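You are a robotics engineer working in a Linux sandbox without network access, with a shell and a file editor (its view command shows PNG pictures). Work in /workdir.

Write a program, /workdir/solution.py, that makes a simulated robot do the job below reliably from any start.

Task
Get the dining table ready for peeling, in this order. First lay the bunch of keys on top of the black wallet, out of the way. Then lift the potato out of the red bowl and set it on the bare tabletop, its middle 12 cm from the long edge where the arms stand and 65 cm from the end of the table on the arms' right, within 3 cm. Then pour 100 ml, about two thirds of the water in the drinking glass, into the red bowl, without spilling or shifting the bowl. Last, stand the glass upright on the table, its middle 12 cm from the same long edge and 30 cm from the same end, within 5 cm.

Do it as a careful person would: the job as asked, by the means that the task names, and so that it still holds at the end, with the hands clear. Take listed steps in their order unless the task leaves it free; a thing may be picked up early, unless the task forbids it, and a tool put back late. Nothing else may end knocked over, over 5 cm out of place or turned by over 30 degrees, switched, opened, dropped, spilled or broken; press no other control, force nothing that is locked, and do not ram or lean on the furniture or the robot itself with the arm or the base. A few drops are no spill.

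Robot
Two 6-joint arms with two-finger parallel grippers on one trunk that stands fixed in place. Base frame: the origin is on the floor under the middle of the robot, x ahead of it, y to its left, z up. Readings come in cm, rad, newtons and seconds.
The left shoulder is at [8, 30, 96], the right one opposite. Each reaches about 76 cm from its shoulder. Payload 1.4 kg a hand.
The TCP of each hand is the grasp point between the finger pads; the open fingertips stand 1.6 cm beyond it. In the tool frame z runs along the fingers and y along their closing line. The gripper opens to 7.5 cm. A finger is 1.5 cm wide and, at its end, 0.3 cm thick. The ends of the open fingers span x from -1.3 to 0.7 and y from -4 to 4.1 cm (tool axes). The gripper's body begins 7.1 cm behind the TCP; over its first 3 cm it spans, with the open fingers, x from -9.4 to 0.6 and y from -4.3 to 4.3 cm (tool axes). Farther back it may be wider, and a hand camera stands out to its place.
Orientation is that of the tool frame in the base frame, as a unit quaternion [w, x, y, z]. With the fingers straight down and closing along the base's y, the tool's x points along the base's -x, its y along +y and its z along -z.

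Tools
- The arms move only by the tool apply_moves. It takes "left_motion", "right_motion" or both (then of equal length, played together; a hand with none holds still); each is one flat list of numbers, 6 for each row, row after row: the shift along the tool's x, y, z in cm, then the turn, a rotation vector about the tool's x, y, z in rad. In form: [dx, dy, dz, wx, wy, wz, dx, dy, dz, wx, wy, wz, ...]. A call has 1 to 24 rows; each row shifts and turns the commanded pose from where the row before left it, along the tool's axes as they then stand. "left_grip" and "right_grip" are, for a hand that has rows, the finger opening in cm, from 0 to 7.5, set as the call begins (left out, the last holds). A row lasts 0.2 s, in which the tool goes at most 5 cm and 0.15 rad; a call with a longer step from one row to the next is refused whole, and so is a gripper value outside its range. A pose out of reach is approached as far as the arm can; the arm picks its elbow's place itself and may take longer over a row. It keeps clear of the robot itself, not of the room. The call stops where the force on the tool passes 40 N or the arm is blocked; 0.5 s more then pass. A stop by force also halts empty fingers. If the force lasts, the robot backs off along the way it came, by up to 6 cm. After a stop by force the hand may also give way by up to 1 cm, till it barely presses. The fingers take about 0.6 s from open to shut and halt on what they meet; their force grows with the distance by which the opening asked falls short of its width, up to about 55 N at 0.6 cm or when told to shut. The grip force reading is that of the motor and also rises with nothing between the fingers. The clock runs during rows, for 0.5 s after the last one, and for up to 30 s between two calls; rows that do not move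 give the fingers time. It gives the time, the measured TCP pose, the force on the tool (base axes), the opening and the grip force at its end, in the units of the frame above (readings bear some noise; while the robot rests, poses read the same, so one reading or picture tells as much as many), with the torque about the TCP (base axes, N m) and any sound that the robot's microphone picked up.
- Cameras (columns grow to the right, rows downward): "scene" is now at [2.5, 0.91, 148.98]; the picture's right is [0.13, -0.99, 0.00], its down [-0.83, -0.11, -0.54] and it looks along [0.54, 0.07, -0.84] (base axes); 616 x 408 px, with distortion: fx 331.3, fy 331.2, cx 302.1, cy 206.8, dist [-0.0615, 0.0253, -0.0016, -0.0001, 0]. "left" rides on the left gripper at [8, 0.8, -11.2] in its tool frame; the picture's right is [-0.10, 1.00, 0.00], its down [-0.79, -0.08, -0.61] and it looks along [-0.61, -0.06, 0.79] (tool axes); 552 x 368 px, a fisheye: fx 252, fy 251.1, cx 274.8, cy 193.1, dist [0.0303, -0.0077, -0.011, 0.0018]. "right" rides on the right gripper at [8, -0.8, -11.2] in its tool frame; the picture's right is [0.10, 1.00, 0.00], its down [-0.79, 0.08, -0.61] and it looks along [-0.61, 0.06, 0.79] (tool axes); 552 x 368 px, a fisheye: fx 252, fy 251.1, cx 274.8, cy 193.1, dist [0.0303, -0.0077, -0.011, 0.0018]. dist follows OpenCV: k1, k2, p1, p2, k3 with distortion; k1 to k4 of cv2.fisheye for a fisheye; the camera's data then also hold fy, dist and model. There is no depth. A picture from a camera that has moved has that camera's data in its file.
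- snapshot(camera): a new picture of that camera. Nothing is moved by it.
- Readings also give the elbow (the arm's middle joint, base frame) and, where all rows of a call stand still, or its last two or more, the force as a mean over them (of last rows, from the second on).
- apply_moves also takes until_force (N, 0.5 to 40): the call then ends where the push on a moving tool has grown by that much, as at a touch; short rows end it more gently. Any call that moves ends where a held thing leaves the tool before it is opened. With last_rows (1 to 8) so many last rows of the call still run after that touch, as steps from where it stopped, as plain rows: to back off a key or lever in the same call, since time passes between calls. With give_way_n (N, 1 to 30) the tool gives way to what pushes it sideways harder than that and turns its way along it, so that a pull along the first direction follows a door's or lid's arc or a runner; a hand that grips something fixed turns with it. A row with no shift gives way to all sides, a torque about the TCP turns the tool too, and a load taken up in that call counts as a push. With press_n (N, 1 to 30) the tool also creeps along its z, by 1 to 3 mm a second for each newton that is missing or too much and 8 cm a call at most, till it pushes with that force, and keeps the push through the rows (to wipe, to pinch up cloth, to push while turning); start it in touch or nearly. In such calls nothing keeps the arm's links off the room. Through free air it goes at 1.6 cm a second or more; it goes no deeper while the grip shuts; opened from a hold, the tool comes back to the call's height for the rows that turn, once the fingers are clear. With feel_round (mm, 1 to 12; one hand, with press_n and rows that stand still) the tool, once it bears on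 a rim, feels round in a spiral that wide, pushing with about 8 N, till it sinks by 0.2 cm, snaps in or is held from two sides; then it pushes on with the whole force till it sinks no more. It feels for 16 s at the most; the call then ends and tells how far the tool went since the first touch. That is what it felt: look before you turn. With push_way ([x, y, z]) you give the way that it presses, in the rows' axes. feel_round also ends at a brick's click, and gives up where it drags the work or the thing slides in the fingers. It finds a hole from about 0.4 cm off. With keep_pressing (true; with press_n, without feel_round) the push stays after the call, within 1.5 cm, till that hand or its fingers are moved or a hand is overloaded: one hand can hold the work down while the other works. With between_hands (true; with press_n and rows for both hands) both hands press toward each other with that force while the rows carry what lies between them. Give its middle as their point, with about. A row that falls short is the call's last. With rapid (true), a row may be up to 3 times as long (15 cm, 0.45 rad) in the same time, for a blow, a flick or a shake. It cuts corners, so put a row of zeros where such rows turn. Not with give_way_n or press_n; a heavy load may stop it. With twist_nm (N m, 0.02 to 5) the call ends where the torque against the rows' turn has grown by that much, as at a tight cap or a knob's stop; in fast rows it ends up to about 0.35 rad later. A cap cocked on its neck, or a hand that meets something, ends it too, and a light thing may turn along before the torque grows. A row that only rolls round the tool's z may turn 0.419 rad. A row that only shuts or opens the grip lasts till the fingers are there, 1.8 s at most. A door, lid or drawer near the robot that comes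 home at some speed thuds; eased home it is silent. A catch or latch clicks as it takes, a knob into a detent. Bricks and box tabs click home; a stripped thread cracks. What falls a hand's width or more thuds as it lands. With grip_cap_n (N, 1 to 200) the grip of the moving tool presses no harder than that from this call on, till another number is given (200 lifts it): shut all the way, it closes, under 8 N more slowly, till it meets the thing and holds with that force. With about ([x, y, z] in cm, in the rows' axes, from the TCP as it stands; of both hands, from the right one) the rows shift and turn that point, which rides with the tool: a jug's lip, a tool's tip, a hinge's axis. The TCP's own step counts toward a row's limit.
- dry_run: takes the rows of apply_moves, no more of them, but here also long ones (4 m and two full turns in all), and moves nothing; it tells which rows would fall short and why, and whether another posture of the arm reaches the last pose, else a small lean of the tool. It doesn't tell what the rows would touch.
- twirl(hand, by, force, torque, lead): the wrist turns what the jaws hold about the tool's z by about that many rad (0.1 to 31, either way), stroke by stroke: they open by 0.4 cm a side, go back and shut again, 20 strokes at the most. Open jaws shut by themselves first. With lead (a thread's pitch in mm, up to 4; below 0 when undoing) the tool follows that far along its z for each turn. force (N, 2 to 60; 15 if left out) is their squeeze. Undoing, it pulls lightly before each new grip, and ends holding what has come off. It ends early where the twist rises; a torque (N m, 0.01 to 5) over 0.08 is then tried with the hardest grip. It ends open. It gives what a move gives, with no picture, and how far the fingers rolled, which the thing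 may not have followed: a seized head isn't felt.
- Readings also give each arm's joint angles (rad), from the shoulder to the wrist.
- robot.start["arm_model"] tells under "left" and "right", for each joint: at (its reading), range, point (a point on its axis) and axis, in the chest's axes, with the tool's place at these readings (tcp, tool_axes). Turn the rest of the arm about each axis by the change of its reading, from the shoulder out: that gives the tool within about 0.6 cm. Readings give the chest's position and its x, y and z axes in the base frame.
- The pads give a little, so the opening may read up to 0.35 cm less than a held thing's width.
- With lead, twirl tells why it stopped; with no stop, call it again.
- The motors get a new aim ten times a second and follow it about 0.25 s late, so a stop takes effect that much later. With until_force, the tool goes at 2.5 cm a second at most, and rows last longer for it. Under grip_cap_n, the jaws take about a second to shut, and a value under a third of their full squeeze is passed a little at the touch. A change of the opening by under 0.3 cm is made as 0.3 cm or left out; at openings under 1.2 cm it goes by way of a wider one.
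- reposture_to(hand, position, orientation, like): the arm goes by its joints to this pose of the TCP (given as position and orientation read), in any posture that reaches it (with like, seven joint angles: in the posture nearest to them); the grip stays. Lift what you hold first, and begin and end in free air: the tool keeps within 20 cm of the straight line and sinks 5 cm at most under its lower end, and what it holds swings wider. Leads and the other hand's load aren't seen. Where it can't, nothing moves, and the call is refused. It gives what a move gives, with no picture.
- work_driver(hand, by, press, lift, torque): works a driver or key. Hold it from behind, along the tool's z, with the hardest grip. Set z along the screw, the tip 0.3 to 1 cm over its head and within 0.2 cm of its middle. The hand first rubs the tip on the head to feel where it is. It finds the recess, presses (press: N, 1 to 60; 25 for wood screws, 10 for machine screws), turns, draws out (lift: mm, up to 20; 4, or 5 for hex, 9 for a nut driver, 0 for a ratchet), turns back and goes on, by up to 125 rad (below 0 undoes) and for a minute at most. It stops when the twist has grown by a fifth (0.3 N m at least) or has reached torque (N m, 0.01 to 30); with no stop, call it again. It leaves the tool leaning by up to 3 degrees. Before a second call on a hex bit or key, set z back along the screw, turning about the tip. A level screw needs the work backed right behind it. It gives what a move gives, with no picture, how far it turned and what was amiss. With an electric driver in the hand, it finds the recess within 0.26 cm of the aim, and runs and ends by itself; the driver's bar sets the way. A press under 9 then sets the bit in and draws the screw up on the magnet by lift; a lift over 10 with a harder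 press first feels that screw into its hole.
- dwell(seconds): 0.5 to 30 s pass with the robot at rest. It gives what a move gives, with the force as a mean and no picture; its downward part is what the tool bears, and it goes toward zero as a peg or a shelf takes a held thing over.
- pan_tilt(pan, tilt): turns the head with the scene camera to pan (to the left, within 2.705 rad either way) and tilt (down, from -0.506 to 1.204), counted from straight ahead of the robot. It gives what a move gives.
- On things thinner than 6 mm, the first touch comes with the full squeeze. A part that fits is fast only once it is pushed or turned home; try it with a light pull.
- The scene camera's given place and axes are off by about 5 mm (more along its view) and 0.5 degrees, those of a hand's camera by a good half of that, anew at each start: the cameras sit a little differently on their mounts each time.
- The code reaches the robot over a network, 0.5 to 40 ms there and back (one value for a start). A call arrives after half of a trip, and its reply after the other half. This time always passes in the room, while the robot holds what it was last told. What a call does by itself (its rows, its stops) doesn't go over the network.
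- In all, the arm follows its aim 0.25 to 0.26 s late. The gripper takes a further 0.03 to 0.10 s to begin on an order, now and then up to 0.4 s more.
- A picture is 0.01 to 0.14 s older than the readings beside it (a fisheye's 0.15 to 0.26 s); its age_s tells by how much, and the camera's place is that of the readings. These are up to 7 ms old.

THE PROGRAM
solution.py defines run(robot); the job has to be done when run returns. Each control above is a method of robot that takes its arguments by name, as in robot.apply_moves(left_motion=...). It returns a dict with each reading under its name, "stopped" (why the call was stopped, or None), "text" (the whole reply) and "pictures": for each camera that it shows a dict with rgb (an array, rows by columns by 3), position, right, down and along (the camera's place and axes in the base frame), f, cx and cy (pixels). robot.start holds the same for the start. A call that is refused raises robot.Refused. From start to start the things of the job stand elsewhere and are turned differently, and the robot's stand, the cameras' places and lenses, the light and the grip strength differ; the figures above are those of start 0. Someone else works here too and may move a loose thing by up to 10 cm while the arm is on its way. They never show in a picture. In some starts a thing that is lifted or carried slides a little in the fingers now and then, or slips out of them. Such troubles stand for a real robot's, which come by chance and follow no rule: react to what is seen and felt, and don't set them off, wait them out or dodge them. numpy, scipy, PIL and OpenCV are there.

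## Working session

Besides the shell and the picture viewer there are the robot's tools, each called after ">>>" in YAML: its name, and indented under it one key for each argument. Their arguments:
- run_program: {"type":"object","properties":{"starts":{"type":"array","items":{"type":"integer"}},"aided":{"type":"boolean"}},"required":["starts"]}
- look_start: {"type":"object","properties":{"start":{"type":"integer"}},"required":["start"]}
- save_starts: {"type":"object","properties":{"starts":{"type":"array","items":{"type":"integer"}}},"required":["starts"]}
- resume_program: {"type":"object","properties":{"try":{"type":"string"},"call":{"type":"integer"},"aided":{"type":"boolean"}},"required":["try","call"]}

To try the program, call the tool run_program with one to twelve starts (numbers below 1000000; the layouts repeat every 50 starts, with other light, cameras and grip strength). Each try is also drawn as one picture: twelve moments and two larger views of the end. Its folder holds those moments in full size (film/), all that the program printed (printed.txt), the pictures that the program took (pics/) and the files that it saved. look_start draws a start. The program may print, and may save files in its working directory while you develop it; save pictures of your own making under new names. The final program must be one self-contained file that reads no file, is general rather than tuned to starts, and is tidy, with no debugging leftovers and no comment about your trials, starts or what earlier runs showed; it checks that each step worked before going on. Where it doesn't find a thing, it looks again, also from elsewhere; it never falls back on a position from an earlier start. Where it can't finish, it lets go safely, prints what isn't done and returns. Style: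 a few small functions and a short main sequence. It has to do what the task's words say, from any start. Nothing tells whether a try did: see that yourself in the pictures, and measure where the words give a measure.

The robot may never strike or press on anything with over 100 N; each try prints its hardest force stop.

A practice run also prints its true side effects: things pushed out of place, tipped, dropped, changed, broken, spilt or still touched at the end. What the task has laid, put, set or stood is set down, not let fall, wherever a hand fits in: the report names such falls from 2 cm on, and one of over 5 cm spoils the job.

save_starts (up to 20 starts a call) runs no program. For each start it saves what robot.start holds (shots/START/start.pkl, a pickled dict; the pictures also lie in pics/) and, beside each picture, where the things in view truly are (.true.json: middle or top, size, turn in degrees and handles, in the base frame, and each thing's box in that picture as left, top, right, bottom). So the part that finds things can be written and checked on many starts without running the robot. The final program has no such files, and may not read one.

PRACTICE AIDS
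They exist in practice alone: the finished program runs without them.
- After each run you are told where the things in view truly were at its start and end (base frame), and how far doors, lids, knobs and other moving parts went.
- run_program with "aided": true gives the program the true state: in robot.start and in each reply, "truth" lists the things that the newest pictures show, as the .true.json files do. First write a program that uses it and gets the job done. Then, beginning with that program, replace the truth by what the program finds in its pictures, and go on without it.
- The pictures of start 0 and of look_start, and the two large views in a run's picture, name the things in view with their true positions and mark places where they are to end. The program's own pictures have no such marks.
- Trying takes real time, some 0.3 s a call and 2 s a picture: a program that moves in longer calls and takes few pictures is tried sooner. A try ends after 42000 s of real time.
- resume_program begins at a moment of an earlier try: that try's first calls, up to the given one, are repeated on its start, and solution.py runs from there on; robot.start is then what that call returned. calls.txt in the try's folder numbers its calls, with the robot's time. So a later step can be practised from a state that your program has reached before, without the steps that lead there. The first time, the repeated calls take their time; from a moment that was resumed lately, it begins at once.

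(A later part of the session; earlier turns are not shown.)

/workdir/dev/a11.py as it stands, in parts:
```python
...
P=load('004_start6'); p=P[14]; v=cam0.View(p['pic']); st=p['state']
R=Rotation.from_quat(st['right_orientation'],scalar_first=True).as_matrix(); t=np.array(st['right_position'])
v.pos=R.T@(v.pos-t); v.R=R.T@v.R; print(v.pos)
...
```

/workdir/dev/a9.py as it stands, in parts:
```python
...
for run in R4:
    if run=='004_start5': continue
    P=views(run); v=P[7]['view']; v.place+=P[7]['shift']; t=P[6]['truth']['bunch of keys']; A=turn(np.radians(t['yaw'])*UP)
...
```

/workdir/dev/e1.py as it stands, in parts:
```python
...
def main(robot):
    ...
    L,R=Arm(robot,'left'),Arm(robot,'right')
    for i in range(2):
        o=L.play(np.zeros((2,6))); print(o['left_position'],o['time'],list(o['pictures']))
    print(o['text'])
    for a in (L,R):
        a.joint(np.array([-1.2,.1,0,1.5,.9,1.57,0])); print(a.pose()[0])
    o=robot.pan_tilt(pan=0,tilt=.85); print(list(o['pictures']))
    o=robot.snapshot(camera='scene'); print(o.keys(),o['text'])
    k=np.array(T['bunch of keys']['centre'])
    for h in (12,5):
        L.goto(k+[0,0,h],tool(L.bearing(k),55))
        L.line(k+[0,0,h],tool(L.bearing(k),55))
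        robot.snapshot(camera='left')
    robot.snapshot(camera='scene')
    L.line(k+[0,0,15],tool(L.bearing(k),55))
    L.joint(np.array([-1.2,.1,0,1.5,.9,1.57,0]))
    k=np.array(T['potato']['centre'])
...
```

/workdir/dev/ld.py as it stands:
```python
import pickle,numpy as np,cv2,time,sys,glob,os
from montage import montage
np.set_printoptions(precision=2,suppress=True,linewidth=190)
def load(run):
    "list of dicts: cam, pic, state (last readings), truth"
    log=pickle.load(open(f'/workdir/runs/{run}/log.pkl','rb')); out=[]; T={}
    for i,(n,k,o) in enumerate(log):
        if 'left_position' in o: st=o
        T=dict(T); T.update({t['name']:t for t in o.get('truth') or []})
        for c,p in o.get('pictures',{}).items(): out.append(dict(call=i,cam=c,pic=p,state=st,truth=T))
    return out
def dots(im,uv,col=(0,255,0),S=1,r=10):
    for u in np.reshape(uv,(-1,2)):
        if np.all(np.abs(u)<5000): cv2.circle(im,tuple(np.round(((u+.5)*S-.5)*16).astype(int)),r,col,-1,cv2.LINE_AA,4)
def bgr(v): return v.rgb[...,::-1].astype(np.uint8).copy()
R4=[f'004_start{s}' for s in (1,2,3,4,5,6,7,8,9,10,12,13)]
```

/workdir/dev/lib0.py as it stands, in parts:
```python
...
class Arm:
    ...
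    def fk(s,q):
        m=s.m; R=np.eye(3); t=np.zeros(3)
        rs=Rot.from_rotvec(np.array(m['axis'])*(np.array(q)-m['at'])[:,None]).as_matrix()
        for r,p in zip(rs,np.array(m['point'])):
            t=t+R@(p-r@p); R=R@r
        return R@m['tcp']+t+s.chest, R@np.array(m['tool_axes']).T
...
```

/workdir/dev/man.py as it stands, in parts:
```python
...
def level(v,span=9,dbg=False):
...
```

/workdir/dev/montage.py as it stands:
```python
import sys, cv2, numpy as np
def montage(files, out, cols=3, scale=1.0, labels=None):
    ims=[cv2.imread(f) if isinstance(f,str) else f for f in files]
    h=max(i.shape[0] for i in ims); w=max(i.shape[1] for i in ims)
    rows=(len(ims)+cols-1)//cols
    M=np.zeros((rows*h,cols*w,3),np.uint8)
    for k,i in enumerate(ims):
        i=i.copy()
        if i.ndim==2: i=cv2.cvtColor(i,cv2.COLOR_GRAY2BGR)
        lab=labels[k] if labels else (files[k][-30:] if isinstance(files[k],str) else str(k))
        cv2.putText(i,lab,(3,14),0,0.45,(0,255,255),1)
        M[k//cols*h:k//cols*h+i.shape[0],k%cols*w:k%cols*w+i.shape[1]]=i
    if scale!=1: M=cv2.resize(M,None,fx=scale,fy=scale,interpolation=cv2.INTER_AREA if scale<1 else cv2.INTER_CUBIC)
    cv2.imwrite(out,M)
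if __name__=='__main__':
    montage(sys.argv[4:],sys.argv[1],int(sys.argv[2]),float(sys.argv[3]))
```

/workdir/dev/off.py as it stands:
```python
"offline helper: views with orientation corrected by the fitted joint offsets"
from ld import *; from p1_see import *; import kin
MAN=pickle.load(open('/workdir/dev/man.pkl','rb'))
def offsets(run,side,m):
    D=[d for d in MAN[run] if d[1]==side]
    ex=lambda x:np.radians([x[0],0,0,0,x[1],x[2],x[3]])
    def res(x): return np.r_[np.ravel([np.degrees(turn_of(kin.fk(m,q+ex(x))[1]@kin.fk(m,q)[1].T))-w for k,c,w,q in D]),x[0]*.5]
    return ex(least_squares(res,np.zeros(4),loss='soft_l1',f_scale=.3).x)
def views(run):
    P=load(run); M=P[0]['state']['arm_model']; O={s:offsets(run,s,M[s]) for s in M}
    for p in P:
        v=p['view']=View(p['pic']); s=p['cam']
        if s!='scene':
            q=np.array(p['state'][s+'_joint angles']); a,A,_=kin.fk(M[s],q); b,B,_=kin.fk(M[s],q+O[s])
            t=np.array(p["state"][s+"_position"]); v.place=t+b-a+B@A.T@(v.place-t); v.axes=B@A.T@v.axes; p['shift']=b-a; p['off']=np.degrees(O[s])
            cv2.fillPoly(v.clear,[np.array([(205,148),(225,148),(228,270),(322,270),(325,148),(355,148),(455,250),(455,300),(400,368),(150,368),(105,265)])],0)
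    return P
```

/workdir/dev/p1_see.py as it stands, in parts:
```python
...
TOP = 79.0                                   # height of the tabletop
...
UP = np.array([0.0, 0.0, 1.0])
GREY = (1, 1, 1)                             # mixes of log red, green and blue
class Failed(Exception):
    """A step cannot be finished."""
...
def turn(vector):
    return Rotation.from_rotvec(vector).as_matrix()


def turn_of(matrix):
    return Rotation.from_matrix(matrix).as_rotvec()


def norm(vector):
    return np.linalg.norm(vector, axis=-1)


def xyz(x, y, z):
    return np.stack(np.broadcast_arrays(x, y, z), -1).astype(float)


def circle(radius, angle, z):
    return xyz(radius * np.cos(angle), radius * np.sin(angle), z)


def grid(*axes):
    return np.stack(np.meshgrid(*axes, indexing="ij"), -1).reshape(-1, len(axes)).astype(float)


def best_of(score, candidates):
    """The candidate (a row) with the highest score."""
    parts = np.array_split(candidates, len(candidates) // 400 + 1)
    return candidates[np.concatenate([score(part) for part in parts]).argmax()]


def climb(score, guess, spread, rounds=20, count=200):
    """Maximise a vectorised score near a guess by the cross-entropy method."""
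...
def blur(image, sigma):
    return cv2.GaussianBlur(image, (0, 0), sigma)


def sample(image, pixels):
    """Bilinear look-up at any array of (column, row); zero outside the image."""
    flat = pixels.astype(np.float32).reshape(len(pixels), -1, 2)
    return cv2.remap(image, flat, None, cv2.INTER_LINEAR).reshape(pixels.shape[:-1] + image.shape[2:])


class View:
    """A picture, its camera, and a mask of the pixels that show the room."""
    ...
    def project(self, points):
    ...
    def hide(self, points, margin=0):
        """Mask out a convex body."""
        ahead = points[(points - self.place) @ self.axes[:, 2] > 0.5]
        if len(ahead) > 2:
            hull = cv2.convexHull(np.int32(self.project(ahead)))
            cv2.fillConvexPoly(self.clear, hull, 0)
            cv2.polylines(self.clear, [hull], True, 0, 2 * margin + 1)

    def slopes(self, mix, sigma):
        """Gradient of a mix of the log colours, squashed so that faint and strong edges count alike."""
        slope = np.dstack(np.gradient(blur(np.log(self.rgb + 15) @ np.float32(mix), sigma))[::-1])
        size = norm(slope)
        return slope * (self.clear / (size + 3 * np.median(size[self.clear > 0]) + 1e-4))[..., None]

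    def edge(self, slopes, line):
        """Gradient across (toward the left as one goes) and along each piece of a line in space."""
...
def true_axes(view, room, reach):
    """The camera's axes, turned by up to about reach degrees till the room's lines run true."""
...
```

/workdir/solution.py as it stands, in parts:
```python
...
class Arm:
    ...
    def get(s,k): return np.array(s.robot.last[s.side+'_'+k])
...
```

```bash
cd /workdir/dev; cat > a13.py <<'E'
"fit the finger outline model and the bowl / glass profiles"
from off import *
def toolview(p):
    v=View(p['pic']); st=p['state']; s=p['cam']
    R=Rotation.from_quat(st[s+'_orientation'],scalar_first=True).as_matrix(); v.place=R.T@(v.place-st[s+'_position']); v.axes=R.T@v.axes; return v
PP=[load(r) for r in R4]
V=[toolview(P[k]) for P in PP for k in (7,14)]; S=[v.slopes(GREY,1.0) for v in V]; S2=[v.slopes(GREY,2.5) for v in V]
def lines(m):
    m=np.atleast_2d(m); xa,xb,yd,ye,yf,zt=m.T
    seg=[(xyz(xa,3.75,-4),xyz(xb,3.75,.3)),(xyz(.7,yd,zt),xyz(.7,ye,-.8)),(xyz(.7,ye,-.8),xyz(.7,yf,-4.2))]
    L=np.stack([np.linspace(a,b,16,axis=1) for a,b in seg],1)
    return np.concatenate([L,(L*[1,-1,1])[:,:,::-1]],1)
m=np.array([-2.5,-1.1,4.0,4.5,6.1,1.5])
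for it in range(3):
    D=[]
    for v,s,s2 in zip(V,S,S2):
        L=lines(m)[0]; d=np.zeros(3)
        for sl,sp in ((s2,.25),(s,.1)):
            d,q=climb(lambda d:abs(v.edge(sl,L-d[:,None,None])[0]).mean((1,2))-.02*(d**2).sum(1),d,[sp]*3,12,100)
        D.append(np.r_[d,q])
    D=np.array(D); print('mean',D[0::2].mean(0),D[1::2].mean(0),'std',D.std(0),D[:,3].min()); E=D[:,:3]-D[:,:3].mean(0)*(it<2)
    m,q=climb(lambda M:sum(abs(v.edge(s,lines(M)-d)[0]).mean((1,2)) for v,s,d in zip(V,S,E))/len(V),m,[.15,.15,.06,.06,.06,1e-6]); print(m,q)
print(np.sign(V[0].edge(S[0],lines(m)[0]-D[0,:3])[0].mean(1)))
E
python3 a13.py
cat > p2_things.py <<'E'


# ---------------------------------------------------------------- the things

WOOD, STEEL, BLACK, RED = (140, 100, 78), (130, 128, 124), (42, 42, 42), (140, 30, 28)
BLUE, BRASS, PEEL = (65, 85, 150), (145, 115, 50), (150, 115, 62)


def tints(rgb):
    """Brightness, red over green and green over blue, all as logarithms."""
    return np.log(np.float32(rgb) + 15) @ np.float32([[0.12, 1, 0], [0.12, -1, 1], [0.12, 0, -1]])


class Sketch:
    """A thing as seen from above: coloured bars (start, end, width, colour) or an oval on a ground."""

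    def __init__(self, ground, height, extent, step, paint):
        x, y = np.mgrid[-extent:extent:0.05, -extent:extent:0.05]
        image = np.full(x.shape + (3,), ground, np.float32)
        for inside, colour in paint(x, y):
            image[inside] = colour
        near = cv2.distanceTransform(np.uint8((image == ground).all(2)), cv2.DIST_L2, 3) * 0.05 < 3 * step
        every = (slice(None, None, round(step / 0.05)),) * 2
        self.points = xyz(x, y, 0)[every][near[every]]
        self.tints = tints(blur(image, 0.5 * step / 0.05))[every][near[every]]
        self.height, self.step = height, step

    def likeness(self, view, image, poses):
        """Correlation with the picture for each pose (x, y, z, yaw)."""
        points = poses[:, None, :3] + self.points @ turn(-poses[:, 3:] * UP)
        seen = sample(image, view.project(points))
        weight, seen = seen[..., 3:], seen[..., :3]
        total = weight.sum(1, keepdims=True) + 1e-6
        a, b = [t - (t * weight).sum(1, keepdims=True) / total for t in (seen, self.tints[None])]
        ab, aa, bb = [((t * weight).sum(1, keepdims=True) / total).sum((1, 2)) for t in (a * b, a * a, b * b)]
        return ab / np.sqrt((aa + 0.002) * (bb + 0.002)) * np.minimum(1, 1.3 * weight.mean((1, 2)))

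    def find(self, view, spots, yaws):
        """The best pose near any of the spots (x, y), and its likeness."""
        per_cm = view.focal[0] / norm(xyz(*spots.mean(0), TOP) - view.place)
        coarse, fine = [np.dstack([tints(blur(view.rgb, max(0.5, k * self.step * per_cm))), view.clear])
                        for k in (0.6, 0.3)]
        z = TOP + self.height
        poses = np.array([(x, y, z, yaw) for x, y in spots for yaw in yaws])
        pose = best_of(lambda p: self.likeness(view, coarse, p), poses)
        return climb(lambda p: self.likeness(view, fine, p) - 0.02 * (p[:, 2] - z) ** 2,
                     pose, [self.step, self.step, 0.3, 0.12])


def paint_keys(x, y):
    """Three keys fanned out from a ring; the middle one points along x."""
    ring = np.hypot(x + 2.3, y)
    layers = [(abs(ring - 1.15) < 0.12, STEEL)]
    for angle, head, blade in ((-0.56, BLUE, STEEL), (0, STEEL, BRASS), (0.56, BLACK, STEEL)):
        along = (x + 2.3) * np.cos(angle) + y * np.sin(angle)
        aside = y * np.cos(angle) - (x + 2.3) * np.sin(angle)
        layers += [((abs(along - 4.2) < 1.45) & (abs(aside) < 0.42), blade),
                   ((along - 1.85) ** 4 + aside ** 4 < 1.15 ** 4, head)]
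    return layers


def paint_wallet(x, y):
    return [((abs(x) < 5.5) & (abs(y) < 4.6), BLACK)]


def paint_potato(x, y):
    return [(np.hypot(x / 4.2, y / 2.85) < 1, PEEL)]


KEYS = Sketch(WOOD, 0.4, 5.5, 0.4, paint_keys)
WALLET = Sketch(WOOD, 1.2, 9, 0.9, paint_wallet)
POTATO_IN_BOWL = Sketch(RED, 2.7, 7, 0.6, paint_potato)
POTATO_ON_TABLE = Sketch(WOOD, 2.2, 7, 0.6, paint_potato)


class Vessel:
    """A round thing, found by its outline: radii at heights, and the colour mix that it raises."""

    def __init__(self, heights, radii, mix):
        self.z = np.linspace(heights[0], heights[-1], 16)
        self.r, self.mix = np.interp(self.z, heights, radii), mix

    def outline(self, eye):
        """The outline in the vessel's own frame, anticlockwise as seen from each eye."""
        away, bearing = np.hypot(eye[:, :1], eye[:, 1:2]), np.arctan2(eye[:, 1:2], eye[:, :1])
        side = np.arccos(np.clip((self.r + np.gradient(self.r, self.z) * (eye[:, 2:] - self.z)) / away, -1, 1))
        sweep = np.linspace(0, 1, 16)[1:-1]
        rim = side[:, -1:] + sweep * (2 * np.pi * (eye[:, 2:] > self.z[-1]) - 2 * side[:, -1:])
        return np.concatenate([circle(self.r, bearing + side, self.z), circle(self.r[-1], bearing + rim, self.z[-1]),
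                               circle(self.r, bearing - side, self.z)[:, ::-1]], 1)

    def match(self, view, slopes, feet):
        line = feet[:, None] + self.outline(view.place - feet)
        return view.edge(slopes, line)[0].mean(1)
E
cat > a14.py <<'E'
from off import *
exec(open('p2_things.py').read())
PP=[views(r) for r in R4]
def fitall(name,ks,mk,m,sp,mix):
    V=[(P[k]['view'],P[k]['view'].slopes(mix,1.),P[k]['view'].slopes(mix,2.5),xyz(*P[k]['truth'][name]['centre'][:2],TOP)) for P in PP for k in ks]
    for it in range(3):
        ves=mk(m); F=[]
        for v,s,s2,c in V:
            f=c
            for sl,w in ((s2,.7),(s,.25)): f,q=climb(lambda f:ves.match(v,sl,f),f,[w]*3,12,100)
            d=c-v.place; d[2]=0; d/=norm(d); F.append(np.r_[f,(f-c)@d,(f-c)@np.cross(UP,d),(f-c)[2],q])
        F=np.array(F); print(name,mix,'radial,lateral,z,q',F[:,3:].mean(0),F[:,3:].std(0),F[:,6].min())
        m,q=climb(lambda M:np.array([np.mean([mk(x).match(v,s,f[None,:3]) for (v,s,s2,c),f in zip(V,F)]) for x in M]),m,sp,8,48); print(m,q)
    return F
fitall('bowl',(12,13),lambda m:Vessel([1.5,3,4.5,5.8],[m[0],m[1],m[2],7.3],(1,-.6,-.4)),[5,6.2,6.9],[.3,.2,.1],(1,-.6,-.4))
for mix in ((-1,0,0),(-1.5,1,0),(-1,1,0)):
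    F=fitall('glass',(19,20,21),lambda m:Vessel([.5,11],[m[0],3.4],mix),[2.85],[.05],mix)
print(F[:,3:6].reshape(12,9))
E
python3 a14.py
```

```text
mean [ 0.29 -0.06 -0.48  0.59] [ 0.35  0.05 -0.26  0.64] std [0.21 0.2  0.23 0.04] 0.5182606881358575
[-4.16 -1.58  4.04  4.39  5.72  1.5 ] 0.7091231942176819
mean [-0.04 -0.08  0.    0.77] [ 0.11  0.1  -0.05  0.81] std [0.25 0.22 0.26 0.05] 0.6782248681007378
[-4.22 -1.6   4.02  4.36  5.69  1.5 ] 0.7942521572113037
mean [-0.07 -0.09  0.03  0.77] [ 0.08  0.1  -0.03  0.81] std [0.24 0.22 0.25 0.05] 0.6775483700203587
[-4.22 -1.58  4.02  4.36  5.7   1.5 ] 0.7954915165901184
[1. 1. 1. 1. 1. 1.]
bowl (1, -0.6, -0.4) radial,lateral,z,q [-0.02 -0.43  0.29  0.76] [1.29 0.45 0.3  0.06] 0.5946799516677856
[5.3 6.2 6.9] 0.761326014995575
bowl (1, -0.6, -0.4) radial,lateral,z,q [-0.   -0.43  0.32  0.76] [1.29 0.45 0.3  0.06] 0.601459264755249
[5.36 6.21 6.89] 0.7629625201225281
bowl (1, -0.6, -0.4) radial,lateral,z,q [-0.   -0.43  0.33  0.76] [1.29 0.45 0.28 0.06] 0.6014021039009094
[5.39 6.21 6.89] 0.7630751132965088
glass (-1, 0, 0) radial,lateral,z,q [ 0.94 -0.28 -0.3   0.61] [1.38 0.52 0.45 0.04] 0.527068018913269
[2.86] 0.6082897782325745
glass (-1, 0, 0) radial,lateral,z,q [ 0.98 -0.28 -0.33  0.61] [1.41 0.52 0.43 0.04] 0.5280482769012451
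[2.86] 0.6095309853553772
glass (-1, 0, 0) radial,lateral,z,q [ 1.   -0.28 -0.33  0.61] [1.41 0.52 0.43 0.04] 0.5279574394226074
[2.87] 0.6097233295440674
glass (-1.5, 1, 0) radial,lateral,z,q [ 1.16 -0.29 -0.39  0.62] [1.38 0.52 0.56 0.06] 0.48560836911201477
[2.86] 0.6174113750457764
glass (-1.5, 1, 0) radial,lateral,z,q [ 1.18 -0.29 -0.4   0.62] [1.36 0.52 0.57 0.06] 0.48572057485580444
[2.86] 0.6160433292388916
glass (-1.5, 1, 0) radial,lateral,z,q [ 1.19 -0.29 -0.4   0.62] [1.36 0.52 0.57 0.06] 0.48577144742012024
[2.86] 0.6160458326339722
glass (-1, 1, 0) radial,lateral,z,q [ 2.51 -0.39 -0.21  0.51] [1.71 0.5  0.51 0.08] 0.3458423912525177
[2.85] 0.514781653881073
glass (-1, 1, 0) radial,lateral,z,q [ 2.5  -0.39 -0.21  0.51] [1.7  0.5  0.51 0.08] 0.3443664610385895
[2.84] 0.5147678852081299
glass (-1, 1, 0) radial,lateral,z,q [ 2.49 -0.39 -0.21  0.51] [1.7  0.5  0.51 0.08] 0.34430602192878723
[2.84] 0.5147489309310913
[[ 4.52  0.17 -0.73  3.57  0.04 -0.33  3.1  -0.01  0.08]
 [ 3.08  0.15 -0.5   3.33  0.16 -0.36  2.89  0.17  0.25]
 [ 0.87 -0.92 -0.33  0.67 -1.05  0.02  0.52 -0.97  0.66]
 [ 5.39 -0.78 -1.09  3.7  -0.72 -0.17  2.55 -0.56  0.3 ]
 [ 2.18 -0.26 -0.65  2.22 -0.23 -0.28  1.29 -0.17  0.31]
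 [ 3.59 -0.69 -2.03  1.22 -0.86 -0.23  0.9  -0.56  0.33]
 [-1.63 -0.43 -0.09  4.    0.87 -0.41  3.95  0.87 -0.13]
 [ 3.01 -0.83 -0.48  2.68 -0.97 -0.01  1.8  -0.85  0.47]
 [ 1.38 -0.37 -0.5   1.17 -0.24 -0.27  0.72 -0.3   0.07]
 [ 2.36 -0.89 -0.41  2.84 -0.75 -0.21  2.24 -0.89  0.26]
 [ 5.78 -0.77 -0.67  5.41 -0.62 -1.01  4.83 -0.6   0.08]
 [-0.1  -0.31  0.6  -0.34 -0.4  -0.11  4.08  0.49  0.01]]
```

```bash
cd /workdir/dev; cat > a15.py <<'E'
from off import *
exec(open('p2_things.py').read())
def fing():
    seg=[((-4.22,3.75,-4),(-1.58,3.75,.3)),((.7,4.02,1.5),(.7,4.36,-.8)),((.7,4.36,-.8),(.7,5.7,-4.2))]
    L=np.array([np.linspace(a,b,16) for a,b in seg]); return np.concatenate([L,(L*[1,-1,1])[:,::-1]])
def mount(p):
    v=View(p['pic']); st=p['state']; s=p['cam']
    R=Rotation.from_quat(st[s+'_orientation'],scalar_first=True).as_matrix(); v.place=R.T@(v.place-st[s+'_position']); v.axes=R.T@v.axes; d=np.zeros(3)
    for sg,sp in ((2.5,.25),(1,.1)):
        sl=v.slopes(GREY,sg); d,q=climb(lambda d:abs(v.edge(sl,fing()-d[:,None,None])[0]).mean((1,2))-.02*(d**2).sum(1),d,[sp]*3,12,100)
    return d
BOWL=Vessel([1.5,3,4.5,5.8],[5.35,6.2,6.9,7.3],(1,-.6,-.4)); GLASS=Vessel([.5,11],[2.86,3.4],(-1,0,0))
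OBS={}
for run in R4:
    P=views(run); mt={'left':mount(P[7]),'right':mount(P[14])}; o=[]
    for k in (7,12,13,19,20,21):
        p=P[k]; v=p['view']; s=p['cam']; st=p['state']; R=Rotation.from_quat(st[s+'_orientation'],scalar_first=True).as_matrix(); v.place+=R@mt[s]
        if k==7:
            if run=='004_start5': continue
            c=np.array(P[6]['truth']['bunch of keys']['centre']); c[2]=79.4
            f,q=KEYS.find(v,c[:2]+grid(np.arange(-4,4,.6),np.arange(-4,4,.6)),np.radians(np.arange(0,360,15))); dy=(np.degrees(f[3])-P[6]['truth']['bunch of keys']['yaw']+180)%360-180; f=f[:3]
        else:
            ves,n=(BOWL,'bowl') if k<14 else (GLASS,'glass'); f=c=xyz(*p['truth'][n]['centre'][:2],TOP)
            for sg,w in ((2.5,.8),(1,.3)):
                sl=v.slopes(ves.mix,sg); f,q=climb(lambda f:ves.match(v,sl,f),f,[w]*3,14,150)
        o.append((k,s,np.array(st[s+'_joint angles']),p['shift']-(f-c),f-c))
        if k==7: print(run,'keys',f-c,round(dy),round(q,2),p['off'][4:])
    OBS[run]=o
pickle.dump(OBS,open('obs.pkl','wb'))
E
python3 a15.py; cat > a16.py <<'E'
from off import *
OBS=pickle.load(open('obs.pkl','rb')); M=load(R4[0])[0]['state']['arm_model']; m=M['right']; idx=[0,1,3,4,5,6]
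X=[]
for run in R4:
    D=[d for d in MAN[run] if d[1]=='right']; O=[o for o in OBS[run] if o[1]=='right']
    def ex(x): d=np.zeros(7); d[idx]=np.radians(x); return d
    def res(x):
        r=[(np.degrees(turn_of(kin.fk(m,q+ex(x))[1]@kin.fk(m,q)[1].T))-w)/.3 for k,c,w,q in D]
        r+=[(kin.fk(m,q+ex(x))[0]-kin.fk(m,q)[0]-sh)/[.8,.3,.3] for k,s,q,sh,e in O]
        return np.r_[np.ravel(r),x/5]
    s=least_squares(res,np.zeros(6),loss='soft_l1'); x=s.x; q=np.array(m['at']); X.append(x)
    print(run,x,'home',kin.fk(m,q+ex(x))[0]-kin.fk(m,q)[0],'res',np.ravel(s.fun[-6-15:-6].reshape(5,3)*[.8,.3,.3]))
print(np.std(X,0)); print(np.corrcoef(np.array(X).T))
E
python3 a16.py
```

```text
004_start1 keys [-0.25  0.1   0.11] 5 0.77 [ 0.81 -1.65 -2.82]
004_start2 keys [-0.02 -0.12 -0.2 ] 0 0.75 [ 0.76  0.12 -2.97]
004_start3 keys [ 0.36  0.11 -0.03] -4 0.83 [-1.31  0.23 -0.43]
004_start4 keys [-0.13  0.05 -0.15] 4 0.66 [ 2.13  0.24 -1.95]
004_start6 keys [-1.17 -0.31 -0.19] 0 0.66 [ 4.62 -1.93 -8.5 ]
004_start7 keys [-0.25  0.61  0.1 ] -1 0.71 [ 2.03  2.43 -1.69]
004_start8 keys [ 0.65 -0.69 -0.58] 5 0.6 [0.74 1.15 8.45]
004_start9 keys [-0.55  0.18 -0.01] 5 0.81 [ 1.37  0.55 -4.12]
004_start10 keys [ 0.07 -0.11 -0.16] -3 0.72 [1.26 0.97 1.33]
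004_start12 keys [-1.76  0.05  0.32] 5 0.84 [ 3.86 -0.32  1.79]
004_start13 keys [-0.62  0.02  0.26] 3 0.85 [ 0.76 -0.57 -1.23]
004_start1 [-0.73 -1.8   1.39 -3.55 -1.61  2.09] home [0.98 0.18 0.27] res [ 0.36 -0.4   0.59  0.48 -0.16  0.39  0.99  0.02 -0.42  1.21 -0.02 -0.72  0.88 -0.03 -0.16]
004_start2 [-0.42 -1.23  1.35 -1.96 -0.59  4.95] home [0.26 0.3  0.06] res [-0.39 -0.16  0.47 -0.41  0.04  0.42  0.53  0.01 -0.32  0.73  0.12 -0.63  0.42  0.1  -0.03]
004_start3 [-0.68  2.31 -2.66  4.7  -1.61  1.74] home [-0.82  0.22  0.08] res [-0.78 -0.01  0.39 -1.27  0.24  0.09 -0.42 -0.34 -0.11 -0.23 -0.45 -0.25 -0.47 -0.37 -0.09]
004_start4 [ 0.24 -0.93  0.57 -1.54  0.56 -1.68] home [ 0.46 -0.15  0.2 ] res [-0.7  -0.57  0.76  0.11 -0.36  0.29  0.63 -0.26 -0.32  0.94 -0.1  -0.59  0.69 -0.03 -0.15]
004_start5 [-0.56  1.15 -1.94  2.79 -1.7   2.31] home [-0.26  0.35  0.28] res [-1.39 -0.05  0.89 -0.38  0.04  0.05  0.12 -0.1  -0.11  0.39 -0.07 -0.41  0.26 -0.01 -0.1 ]
004_start6 [ 0.03  0.75 -0.7   2.05  0.75  6.4 ] home [-0.55  0.29  0.01] res [-1.56 -0.01  0.63 -0.69  0.05 -0.1  -0.04 -0.37 -0.18 -0.27 -0.32  0.03 -0.29  0.02 -0.06]
004_start7 [-0.31 -3.41  3.62 -7.15 -0.47  1.19] home [1.48 0.03 0.17] res [ 0.23 -0.51  0.5   0.9  -0.35  0.51  1.92  0.18 -0.42  2.05  0.39 -0.77  1.74  0.42  0.05]
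004_start8 [-0.25 -0.2   0.07 -0.25 -0.82  0.26] home [0.09 0.11 0.07] res [-0.94 -0.22  0.68 -0.12 -0.19  0.04  0.2  -0.1  -0.11  0.41 -0.18 -0.46  0.23 -0.13 -0.05]
004_start9 [-0.27  0.77 -1.05  1.98 -1.11 -1.74] home [-0.36  0.03  0.11] res [-0.9  -0.09  0.72 -0.65  0.07  0.08 -0.03 -0.2  -0.22  0.1  -0.18 -0.49 -0.13 -0.2   0.11]
004_start10 [ 0.52 -0.26  0.33 -0.87  1.42 -1.85] home [ 0.22 -0.25 -0.03] res [-0.3  -0.33  0.41 -0.57 -0.11  0.21  0.41 -0.34 -0.18  0.58 -0.16 -0.15  0.47 -0.23 -0.16]
004_start12 [ 0.63 -4.75  7.01 -8.99  1.72 -2.88] home [ 0.56 -0.35 -0.41] res [-0.7  -0.99  0.07  0.11 -0.7   0.32  1.29 -0.19 -0.11  1.3  -0.02 -0.64  0.87  0.04  0.17]
004_start13 [ 0.19 -2.05  1.53 -3.9   0.59  2.83] home [1.08 0.16 0.33] res [-0.04 -0.36  0.9   0.87 -0.18  0.5   1.84 -0.12 -1.91  1.53  0.01 -0.66  1.29  0.22 -0.08]
[0.43 1.92 2.48 3.89 1.16 2.74]
[[ 1.   -0.45  0.52 -0.44  0.97 -0.47]
 [-0.45  1.   -0.98  1.   -0.49  0.27]
 [ 0.52 -0.98  1.   -0.97  0.56 -0.32]
 [-0.44  1.   -0.97  1.   -0.49  0.29]
 [ 0.97 -0.49  0.56 -0.49  1.   -0.28]
 [-0.47  0.27 -0.32  0.29 -0.28  1.  ]]
```

```bash
cd /workdir/dev; cat > a17.py <<'E'
from off import *
OBS=pickle.load(open('obs.pkl','rb')); M=load(R4[0])[0]['state']['arm_model']
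data=[]
for run in R4:
    for side in ('left','right'):
        d=offsets(run,side,M[side])
        for k,s,q,sh,e in OBS[run]:
            if s==side: data.append((run,side,k,q,d,sh))
def model(x,kind,side,q,d):
    m=M[side]; sg=1 if side=='right' else -1; d=d.copy(); p=d[4]; c=np.zeros(3)
    if kind=='joint': d[1]+=x[0]*p; d[3]+=x[1]*p; d[4]-=(x[0]+x[1])*p
    if kind=='const': c=np.array([x[0]*p,x[2]*d[5]*sg+x[3]*d[6]*sg,x[1]*p])*20
    if kind=='home': q0=np.array(m['at']); c=kin.fk(m,q0)[0]-kin.fk(m,q0+d)[0]
    if kind=='none': pass
    return kin.fk(m,q+d)[0]-kin.fk(m,q)[0]+c
for kind in ('none','joint','const','home'):
    def res(x):
        R=[]
        for run,side,k,q,d,sh in data:
            r=sh-model(x,kind,side,q,d); b=-q[0] if side=='left' else q[0]; R.append(turn(-b*UP)@r)
        R=np.array(R); ks=np.array([d[2] for d in data]); 
        B={k:np.median(R[ks==k],0) for k in set(ks)}
        return R-np.array([B[k] for k in ks]),B,ks
    s=least_squares(lambda x:np.r_[res(x)[0].ravel(),x*.01],np.zeros(4),loss='soft_l1',f_scale=.3,diff_step=1e-3); R,B,ks=res(s.x)
    print(kind,s.x,round(s.cost,2))
    for k in sorted(B): print('    ',k,B[k],R[ks==k].std(0))
E
python3 a17.py
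```

```text
none [0. 0. 0. 0.] 23.72
     7 [0.27 0.07 0.03] [0.66 0.3  0.24]
     12 [ 0.33  0.38 -0.53] [1.27 0.42 0.12]
     13 [-0.03  0.4  -0.02] [1.34 0.42 0.15]
     19 [-0.82  0.31  0.35] [1.45 0.51 0.49]
     20 [-1.01  0.23  0.69] [1.43 0.55 0.35]
     21 [-0.79  0.18  0.21] [1.37 0.55 0.21]
joint [ 0.78 -0.95  0.    0.  ] 9.49
     7 [-0.24  0.07  0.08] [0.44 0.29 0.35]
     12 [ 0.93  0.38 -0.49] [0.3  0.41 0.18]
     13 [ 0.31  0.39 -0.17] [0.21 0.42 0.29]
     19 [-0.32  0.31  0.32] [0.31 0.51 0.73]
     20 [-0.46  0.23  0.61] [0.24 0.56 0.42]
     21 [-0.22  0.18  0.08] [0.23 0.55 0.3 ]
const [ 1.16 -0.13  0.28 -0.2 ] 4.21
     7 [-0.32 -0.09  0.07] [0.43 0.25 0.24]
     12 [ 1.04  0.37 -0.6 ] [0.31 0.19 0.16]
     13 [ 0.4   0.29 -0.1 ] [0.17 0.2  0.16]
     19 [-0.39  0.41  0.23] [0.25 0.13 0.44]
     20 [-0.53  0.37  0.57] [0.12 0.2  0.24]
     21 [-0.27  0.27  0.1 ] [0.11 0.19 0.12]
home [0. 0. 0. 0.] 4.0
     7 [-0.32  0.09  0.12] [0.46 0.12 0.25]
     12 [ 1.05  0.15 -0.56] [0.35 0.15 0.24]
     13 [ 0.42  0.14 -0.13] [0.17 0.19 0.21]
     19 [-0.35  0.27  0.26] [0.23 0.05 0.42]
     20 [-0.49  0.19  0.52] [0.11 0.14 0.21]
     21 [-0.23  0.18  0.07] [0.12 0.13 0.13]
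```

```bash
cd /workdir/dev
cat >> p2_things.py <<'E'


BOWL = Vessel((1.5, 3, 4.5, 5.9), (5.5, 6.35, 7.05, 7.48), (1, -0.6, -0.4))
GLASS = Vessel((0.5, 11), (2.83, 3.37), (-1, 0, 0))
E
cat > p3_arm.py <<'E'


# ---------------------------------------------------------------- the arms

JOINTS = [0, 1, 3, 4, 5, 6]                  # the third reading is no joint
LOOSE = [0, 4, 5, 6]                         # joints whose readings are off, and by about how much
LOOSE_BY = np.radians([0.4, 4, 1.5, 4])
PARKED = np.array([-1.2, 0.1, 0, 1.5, 0.9, 1.57, 0])
OPEN = 7.5
FINGER_TIP = np.array([0.7, 0, 1.6])         # the corner that touches first, in tool axes
FINGER_EDGES = np.array([np.linspace(a, b, 16) for a, b in (
    ((-4.22, 3.75, -4), (-1.58, 3.75, 0.3)), ((0.7, 4.02, 1.5), (0.7, 4.36, -0.8)), ((0.7, 4.36, -0.8), (0.7, 5.7, -4.2)))])
FINGER_BODY = np.array([(0.9, 0, 1.9), (-1.6, 0, 1.9), (0.9, 0.6, 1.9), (0.9, 2.6, -4.5), (0.9, 2.8, -6.5), (-5.5, 0, -6.5)])


def hand_axes(heading, pitch):
    """Tool axes with the fingers along a heading, pitched down, and closing level."""
    return Rotation.from_euler("ZY", [heading, np.pi / 2 + pitch]).as_matrix()


def eased(count):
    share = np.linspace(0, 1, count + 1)
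    return share * share * (3 - 2 * share)


class Arm:
    """One arm. All poses are true ones: the joint offsets found so far are taken into account."""

    def __init__(self, robot, side):
        self.robot, self.side, self.state = robot, side, robot.start
        model, chest = robot.start["arm_model"][side], np.array(robot.start["chest position"])
        self.home, self.limits = np.array(model["at"]), np.array(model["range"])
        self.hinges, self.pivots = np.array(model["axis"]), model["point"] + chest
        self.home_tool = model["tcp"] + chest, turn(turn_of(np.transpose(model["tool_axes"])))
        self.offsets, self.mount, self.sightings = np.zeros(7), None, []

    def read(self, name):
        return np.array(self.state[f"{self.side}_{name}"])

    def chain(self, joints):
        """Tool position and axes, and each joint's pivot and hinge, by the arm's model."""
        spin, shift, pivots, hinges = np.eye(3), np.zeros(3), [], []
        for step, pivot, hinge in zip(turn(self.hinges * (joints - self.home)[:, None]), self.pivots, self.hinges):
            pivots.append(spin @ pivot + shift)
            hinges.append(spin @ hinge)
            spin, shift = spin @ step, shift + spin @ (pivot - step @ pivot)
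        return spin @ self.home_tool[0] + shift, spin @ self.home_tool[1], np.array(pivots), np.array(hinges)

    def drift(self):
        """The offsets turn the hand everywhere, but leave its position right in the home posture."""
        return self.chain(self.home + self.offsets)[0] - self.home_tool[0]

    def pose(self):
        position, axes = self.chain(self.read("joint angles") + self.offsets)[:2]
        return position - self.drift(), axes

    def joints_for(self, position, axes, joints=None):
        """The joint readings at a pose, or None where it is out of reach."""
        joints, goal = np.array(self.home if joints is None else joints), position + self.drift()
        for _ in range(40):
            at, now, pivots, hinges = self.chain(joints + self.offsets)
            miss = np.r_[goal - at, 20 * turn_of(axes @ now.T)]
            if norm(miss) < 0.005:
                return joints
            rates = np.c_[np.cross(hinges, at - pivots), 20 * hinges][JOINTS]
            step = np.linalg.solve(rates @ rates.T + 0.3 * np.eye(6), rates @ miss)
            joints[JOINTS] = np.clip(joints[JOINTS] + step * min(1, 0.4 / norm(step)),
                                     *(self.limits[JOINTS] + [0.04, -0.04]).T)
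        return None

    def reaches(self, position, axes):
        return self.joints_for(position, axes) is not None

    def bearing(self, point):
        return np.arctan2(point[1] - self.pivots[0, 1], point[0] - self.pivots[0, 0])

    def play(self, postures, grip=None, **options):
        """Go through a list of joint postures, one row each."""
        poses = [self.chain(joints)[:2] for joints in postures]
        rows = [np.r_[a.T @ (q - p), turn_of(a.T @ b)] for (p, a), (q, b) in zip(poses, poses[1:])]
        if grip is not None:
            options[f"{self.side}_grip"] = float(grip)
        self.state = self.robot.apply_moves(**{f"{self.side}_motion": np.ravel(rows).tolist()}, **options)
        return self.state["stopped"]

    def travel(self, posture_at, rows, **options):
        """Follow a path of postures (a function of 0..1) in calls that start and stop gently."""
        calls = int(rows // 24) + 1
        for call in range(calls):
            shares = (call + eased(max(2, int(np.ceil(rows / calls))))) / calls
            stopped = self.play([posture_at(share) for share in shares], **options)
            if stopped:
                return stopped
        return None

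    def swing(self, joints):
        start = self.read("joint angles")
        return self.travel(lambda share: start + share * (joints - start), 18 * abs(joints - start).sum() + 2)

    def follow(self, pose_at, speed=12, spin=0.35, **options):
        """Follow a path of poses (a function of 0..1) at a mean speed in cm/s and rad/s."""
        start = self.read("joint angles")
        (p, a), (q, b) = pose_at(0), pose_at(1)

        def posture_at(share):
            joints = self.joints_for(*pose_at(share), start)
            if joints is None:
                raise Failed(f"the {self.side} arm does not reach far enough")
            return joints

        return self.travel(posture_at, 5 * max(norm(q - p) / speed, norm(turn_of(b @ a.T)) / spin), **options)

    def move(self, position, axes=None, **options):
        here, now = self.pose()
        twist = np.zeros(3) if axes is None else turn_of(axes @ now.T)
        return self.follow(lambda share: (here + share * (position - here), turn(share * twist) @ now), **options)

    def settle(self, position, axes, within=0.15, **options):
        """Move, and make up for what the soft joints fall short."""
        for _ in range(4):
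            stopped = self.move(position, axes, **options)
            here, now = self.pose()
            if stopped or max(norm(here - position), 12 * norm(turn_of(axes @ now.T))) < within:
                break
        return stopped

    def grip(self, width, rows=5, **options):
        self.play([self.read("joint angles")] * (rows + 1), width, **options)
        return float(self.read("width"))

    def look(self):
        """A picture from the hand's camera, with the gripper masked out."""
        self.state = self.robot.dwell(seconds=0.5)
        view = View(self.robot.snapshot(camera=self.side)["pictures"][self.side])
        position, axes = self.chain(self.read("joint angles"))[:2]
        view.place, view.axes = axes.T @ (view.place - position), axes.T @ view.axes
        if self.mount is None:
            self.mount = mount_shift(view)
        view.place += self.mount
        for side in (1, -1):
            view.hide((FINGER_BODY + [0, self.read("width") / 2 - 0.15, 0]) * [1, side, 1], 3)
        view.hide(grid([1.0, -9.4], [-6.3, -3, 0, 3, 6.3], [-5.4, -8, -11]), 3)
        self.eye = view.place, view.axes
        return self.placed(view)

    def placed(self, view):
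        position, axes = self.pose()
        view.place, view.axes = position + axes @ self.eye[0], axes @ self.eye[1]
        return view

    def calibrate(self, view, room):
        """Refit the joint offsets, with the orientation that the room's lines give in one more view."""
        axes = true_axes(view, room, 4 if len(self.sightings) > 1 else 13) @ self.eye[1].T
        self.sightings.append((self.read("joint angles"), axes))

        def misses(loose):
            self.offsets[LOOSE] = loose
            off = [turn_of(self.chain(joints + self.offsets)[1] @ seen.T) for joints, seen in self.sightings]
            return np.r_[np.ravel(off) / np.radians(0.3), 0.5 * loose / LOOSE_BY]

        self.offsets[LOOSE] = least_squares(misses, self.offsets[LOOSE], loss="soft_l1", x_scale=0.01).x
        return self.placed(view)


def mount_shift(view):
    """How far a hand camera sits off its given place, by the open fingers' outline (view in tool axes)."""
    edges, shift = np.concatenate([FINGER_EDGES, FINGER_EDGES * [1, -1, 1]]), np.zeros(3)
    for sigma, spread in ((2.5, 0.25), (1.0, 0.1)):
        slopes = view.slopes(GREY, sigma)
        shift = climb(lambda s: abs(view.edge(slopes, edges - s[:, None, None])[0]).mean((1, 2))
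                      - 0.1 * np.square(s).sum(1), shift, [spread] * 3, 12)[0]
    return shift
E
cat > dbg.py <<'E'


import pickle
np.set_printoptions(precision=2,suppress=True,linewidth=170)
class Rec:
    def __init__(s,robot):
        s.r=robot; s.log=[('start',{},robot.start)]; s.start=robot.start; s.Refused=robot.Refused; s.truth={}; s.note(robot.start)
    def note(s,o): s.truth.update({t['name']:t for t in o.get('truth') or []})
    def __getattr__(s,n):
        def f(**k):
            o=getattr(s.r,n)(**k); s.log.append((n,k,o)); s.note(o)
            if o.get('stopped'): print('   [call',len(s.log)-1,'stopped:',o['stopped'],']')
            return o
        return f
    def save(s): pickle.dump(s.log,open('log.pkl','wb'))
def show(a,tag=''):
    p,R=a.pose(); print(len(a.robot.log)-1,tag,a.side,'t',a.state['time'],'at',p,'ypr',Rotation.from_matrix(R@hand_axes(0,0).T).as_euler('ZYX',degrees=True),'F',a.read('contact_force'),'w',a.read('width'),a.read('gripper_force'))
E
cat > e3.py <<'E'
def run(robot):
    robot=Rec(robot)
    try: main(robot)
    finally: robot.save()
def main(robot):
    L,R=Arm(robot,'left'),Arm(robot,'right'); room=np.eye(3); rad=np.radians
    for p,ax in (((36,26,103),hand_axes(0,rad(40))),((38,20,104),hand_axes(rad(-25),rad(50)))):
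        L.move(np.array(p,float),ax); L.calibrate(L.look(),room); print(np.degrees(L.offsets),L.mount)
    k=np.array(robot.truth['bunch of keys']['centre']); b=L.bearing(k)
    L.move(k+circle(-6.4,b,13.7),hand_axes(b,rad(45))); v=L.calibrate(L.look(),room); print(np.degrees(L.offsets))
    k=np.array(robot.truth['bunch of keys']['centre'])
    f,q=KEYS.find(v,k[:2]+grid(np.arange(-4,4,.6),np.arange(-4,4,.6)),np.radians(np.arange(0,360,15))); print('keys',f,np.degrees(f[3]),q,robot.truth['bunch of keys'])
    d=(f[3]-b+np.pi/2)%np.pi-np.pi/2; h=b+np.clip(d,-rad(35),rad(35)); print('off axis',np.degrees(d),np.degrees(d-h+b))
    ax=hand_axes(h,rad(42)); spot=xyz(f[0],f[1],TOP)+circle(-.7,f[3],0); g=spot-ax@FINGER_TIP
    L.settle(g+2.5*UP,ax,grip=6.5); show(L,'pre'); v=L.look()
    print('keys',*KEYS.find(v,f[:2]+grid(np.arange(-1,1,.4),np.arange(-1,1,.4)),[f[3]]),'goal z',g[2])
    for i in range(12):
        L.move(L.pose()[0]-.35*UP); show(L,'down')
    L.look()
    L.move(L.pose()[0]+3.5*UP); L.settle(g+1.5*UP,ax); show(L,'pre')
    print(L.move(g-1.5*UP,until_force=5,speed=1.5)); show(L,'touch'); print(L.state['text'][:300])
    L.grip(0,7); show(L,'shut'); L.look()
    L.move(L.pose()[0]+6*UP,speed=5); show(L,'lift'); L.look()
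    w=np.array(robot.truth['wallet']['centre']); ax=hand_axes(L.bearing(w),rad(42)); g=xyz(w[0],w[1],TOP+1.8)-ax@FINGER_TIP
    L.settle(g+5*UP,ax); show(L); L.look(); L.settle(g+1.5*UP,ax); show(L); print('goal',g)
    print(L.move(g-1*UP,until_force=4,speed=1.5)); show(L,'touch')
    L.grip(6.5); L.move(L.pose()[0]+[-3,0,10]); L.look(); print(robot.truth['bunch of keys'],robot.truth['wallet'])
E
cat > mk.sh <<'E'
#!/bin/sh
cd /workdir/dev; cat p1_see.py p2_things.py p3_arm.py "$@" > ../solution.py; python3 -m py_compile ../solution.py
E
chmod +x mk.sh; ./mk.sh dbg.py e3.py
python3 - <<'E'
import sys; sys.path.append('/workdir')
from ld import *; from solution import *
log=pickle.load(open('/workdir/runs/004_start6/log.pkl','rb'))
class Rb: start=log[0][2]
a=Arm(Rb,'right'); E=[]
for n,k,o in log:
    if 'right_position' in o:
        p,R=a.chain(np.array(o['right_joint angles']))[:2]; E.append(np.r_[p-o['right_position'],np.degrees(turn_of(R@Rotation.from_quat(o['right_orientation'],scalar_first=True).as_matrix().T))])
print(np.abs(E).max(0)); t=time.time(); print(a.joints_for(np.array([70,-30,81.]),hand_axes(0,.75)),time.time()-t)
E
```

```text
[0.06 0.06 0.07 0.12 0.14 0.17]
[-0.    1.09  0.    1.03  0.2   1.57  0.  ] 0.0016486644744873047
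```

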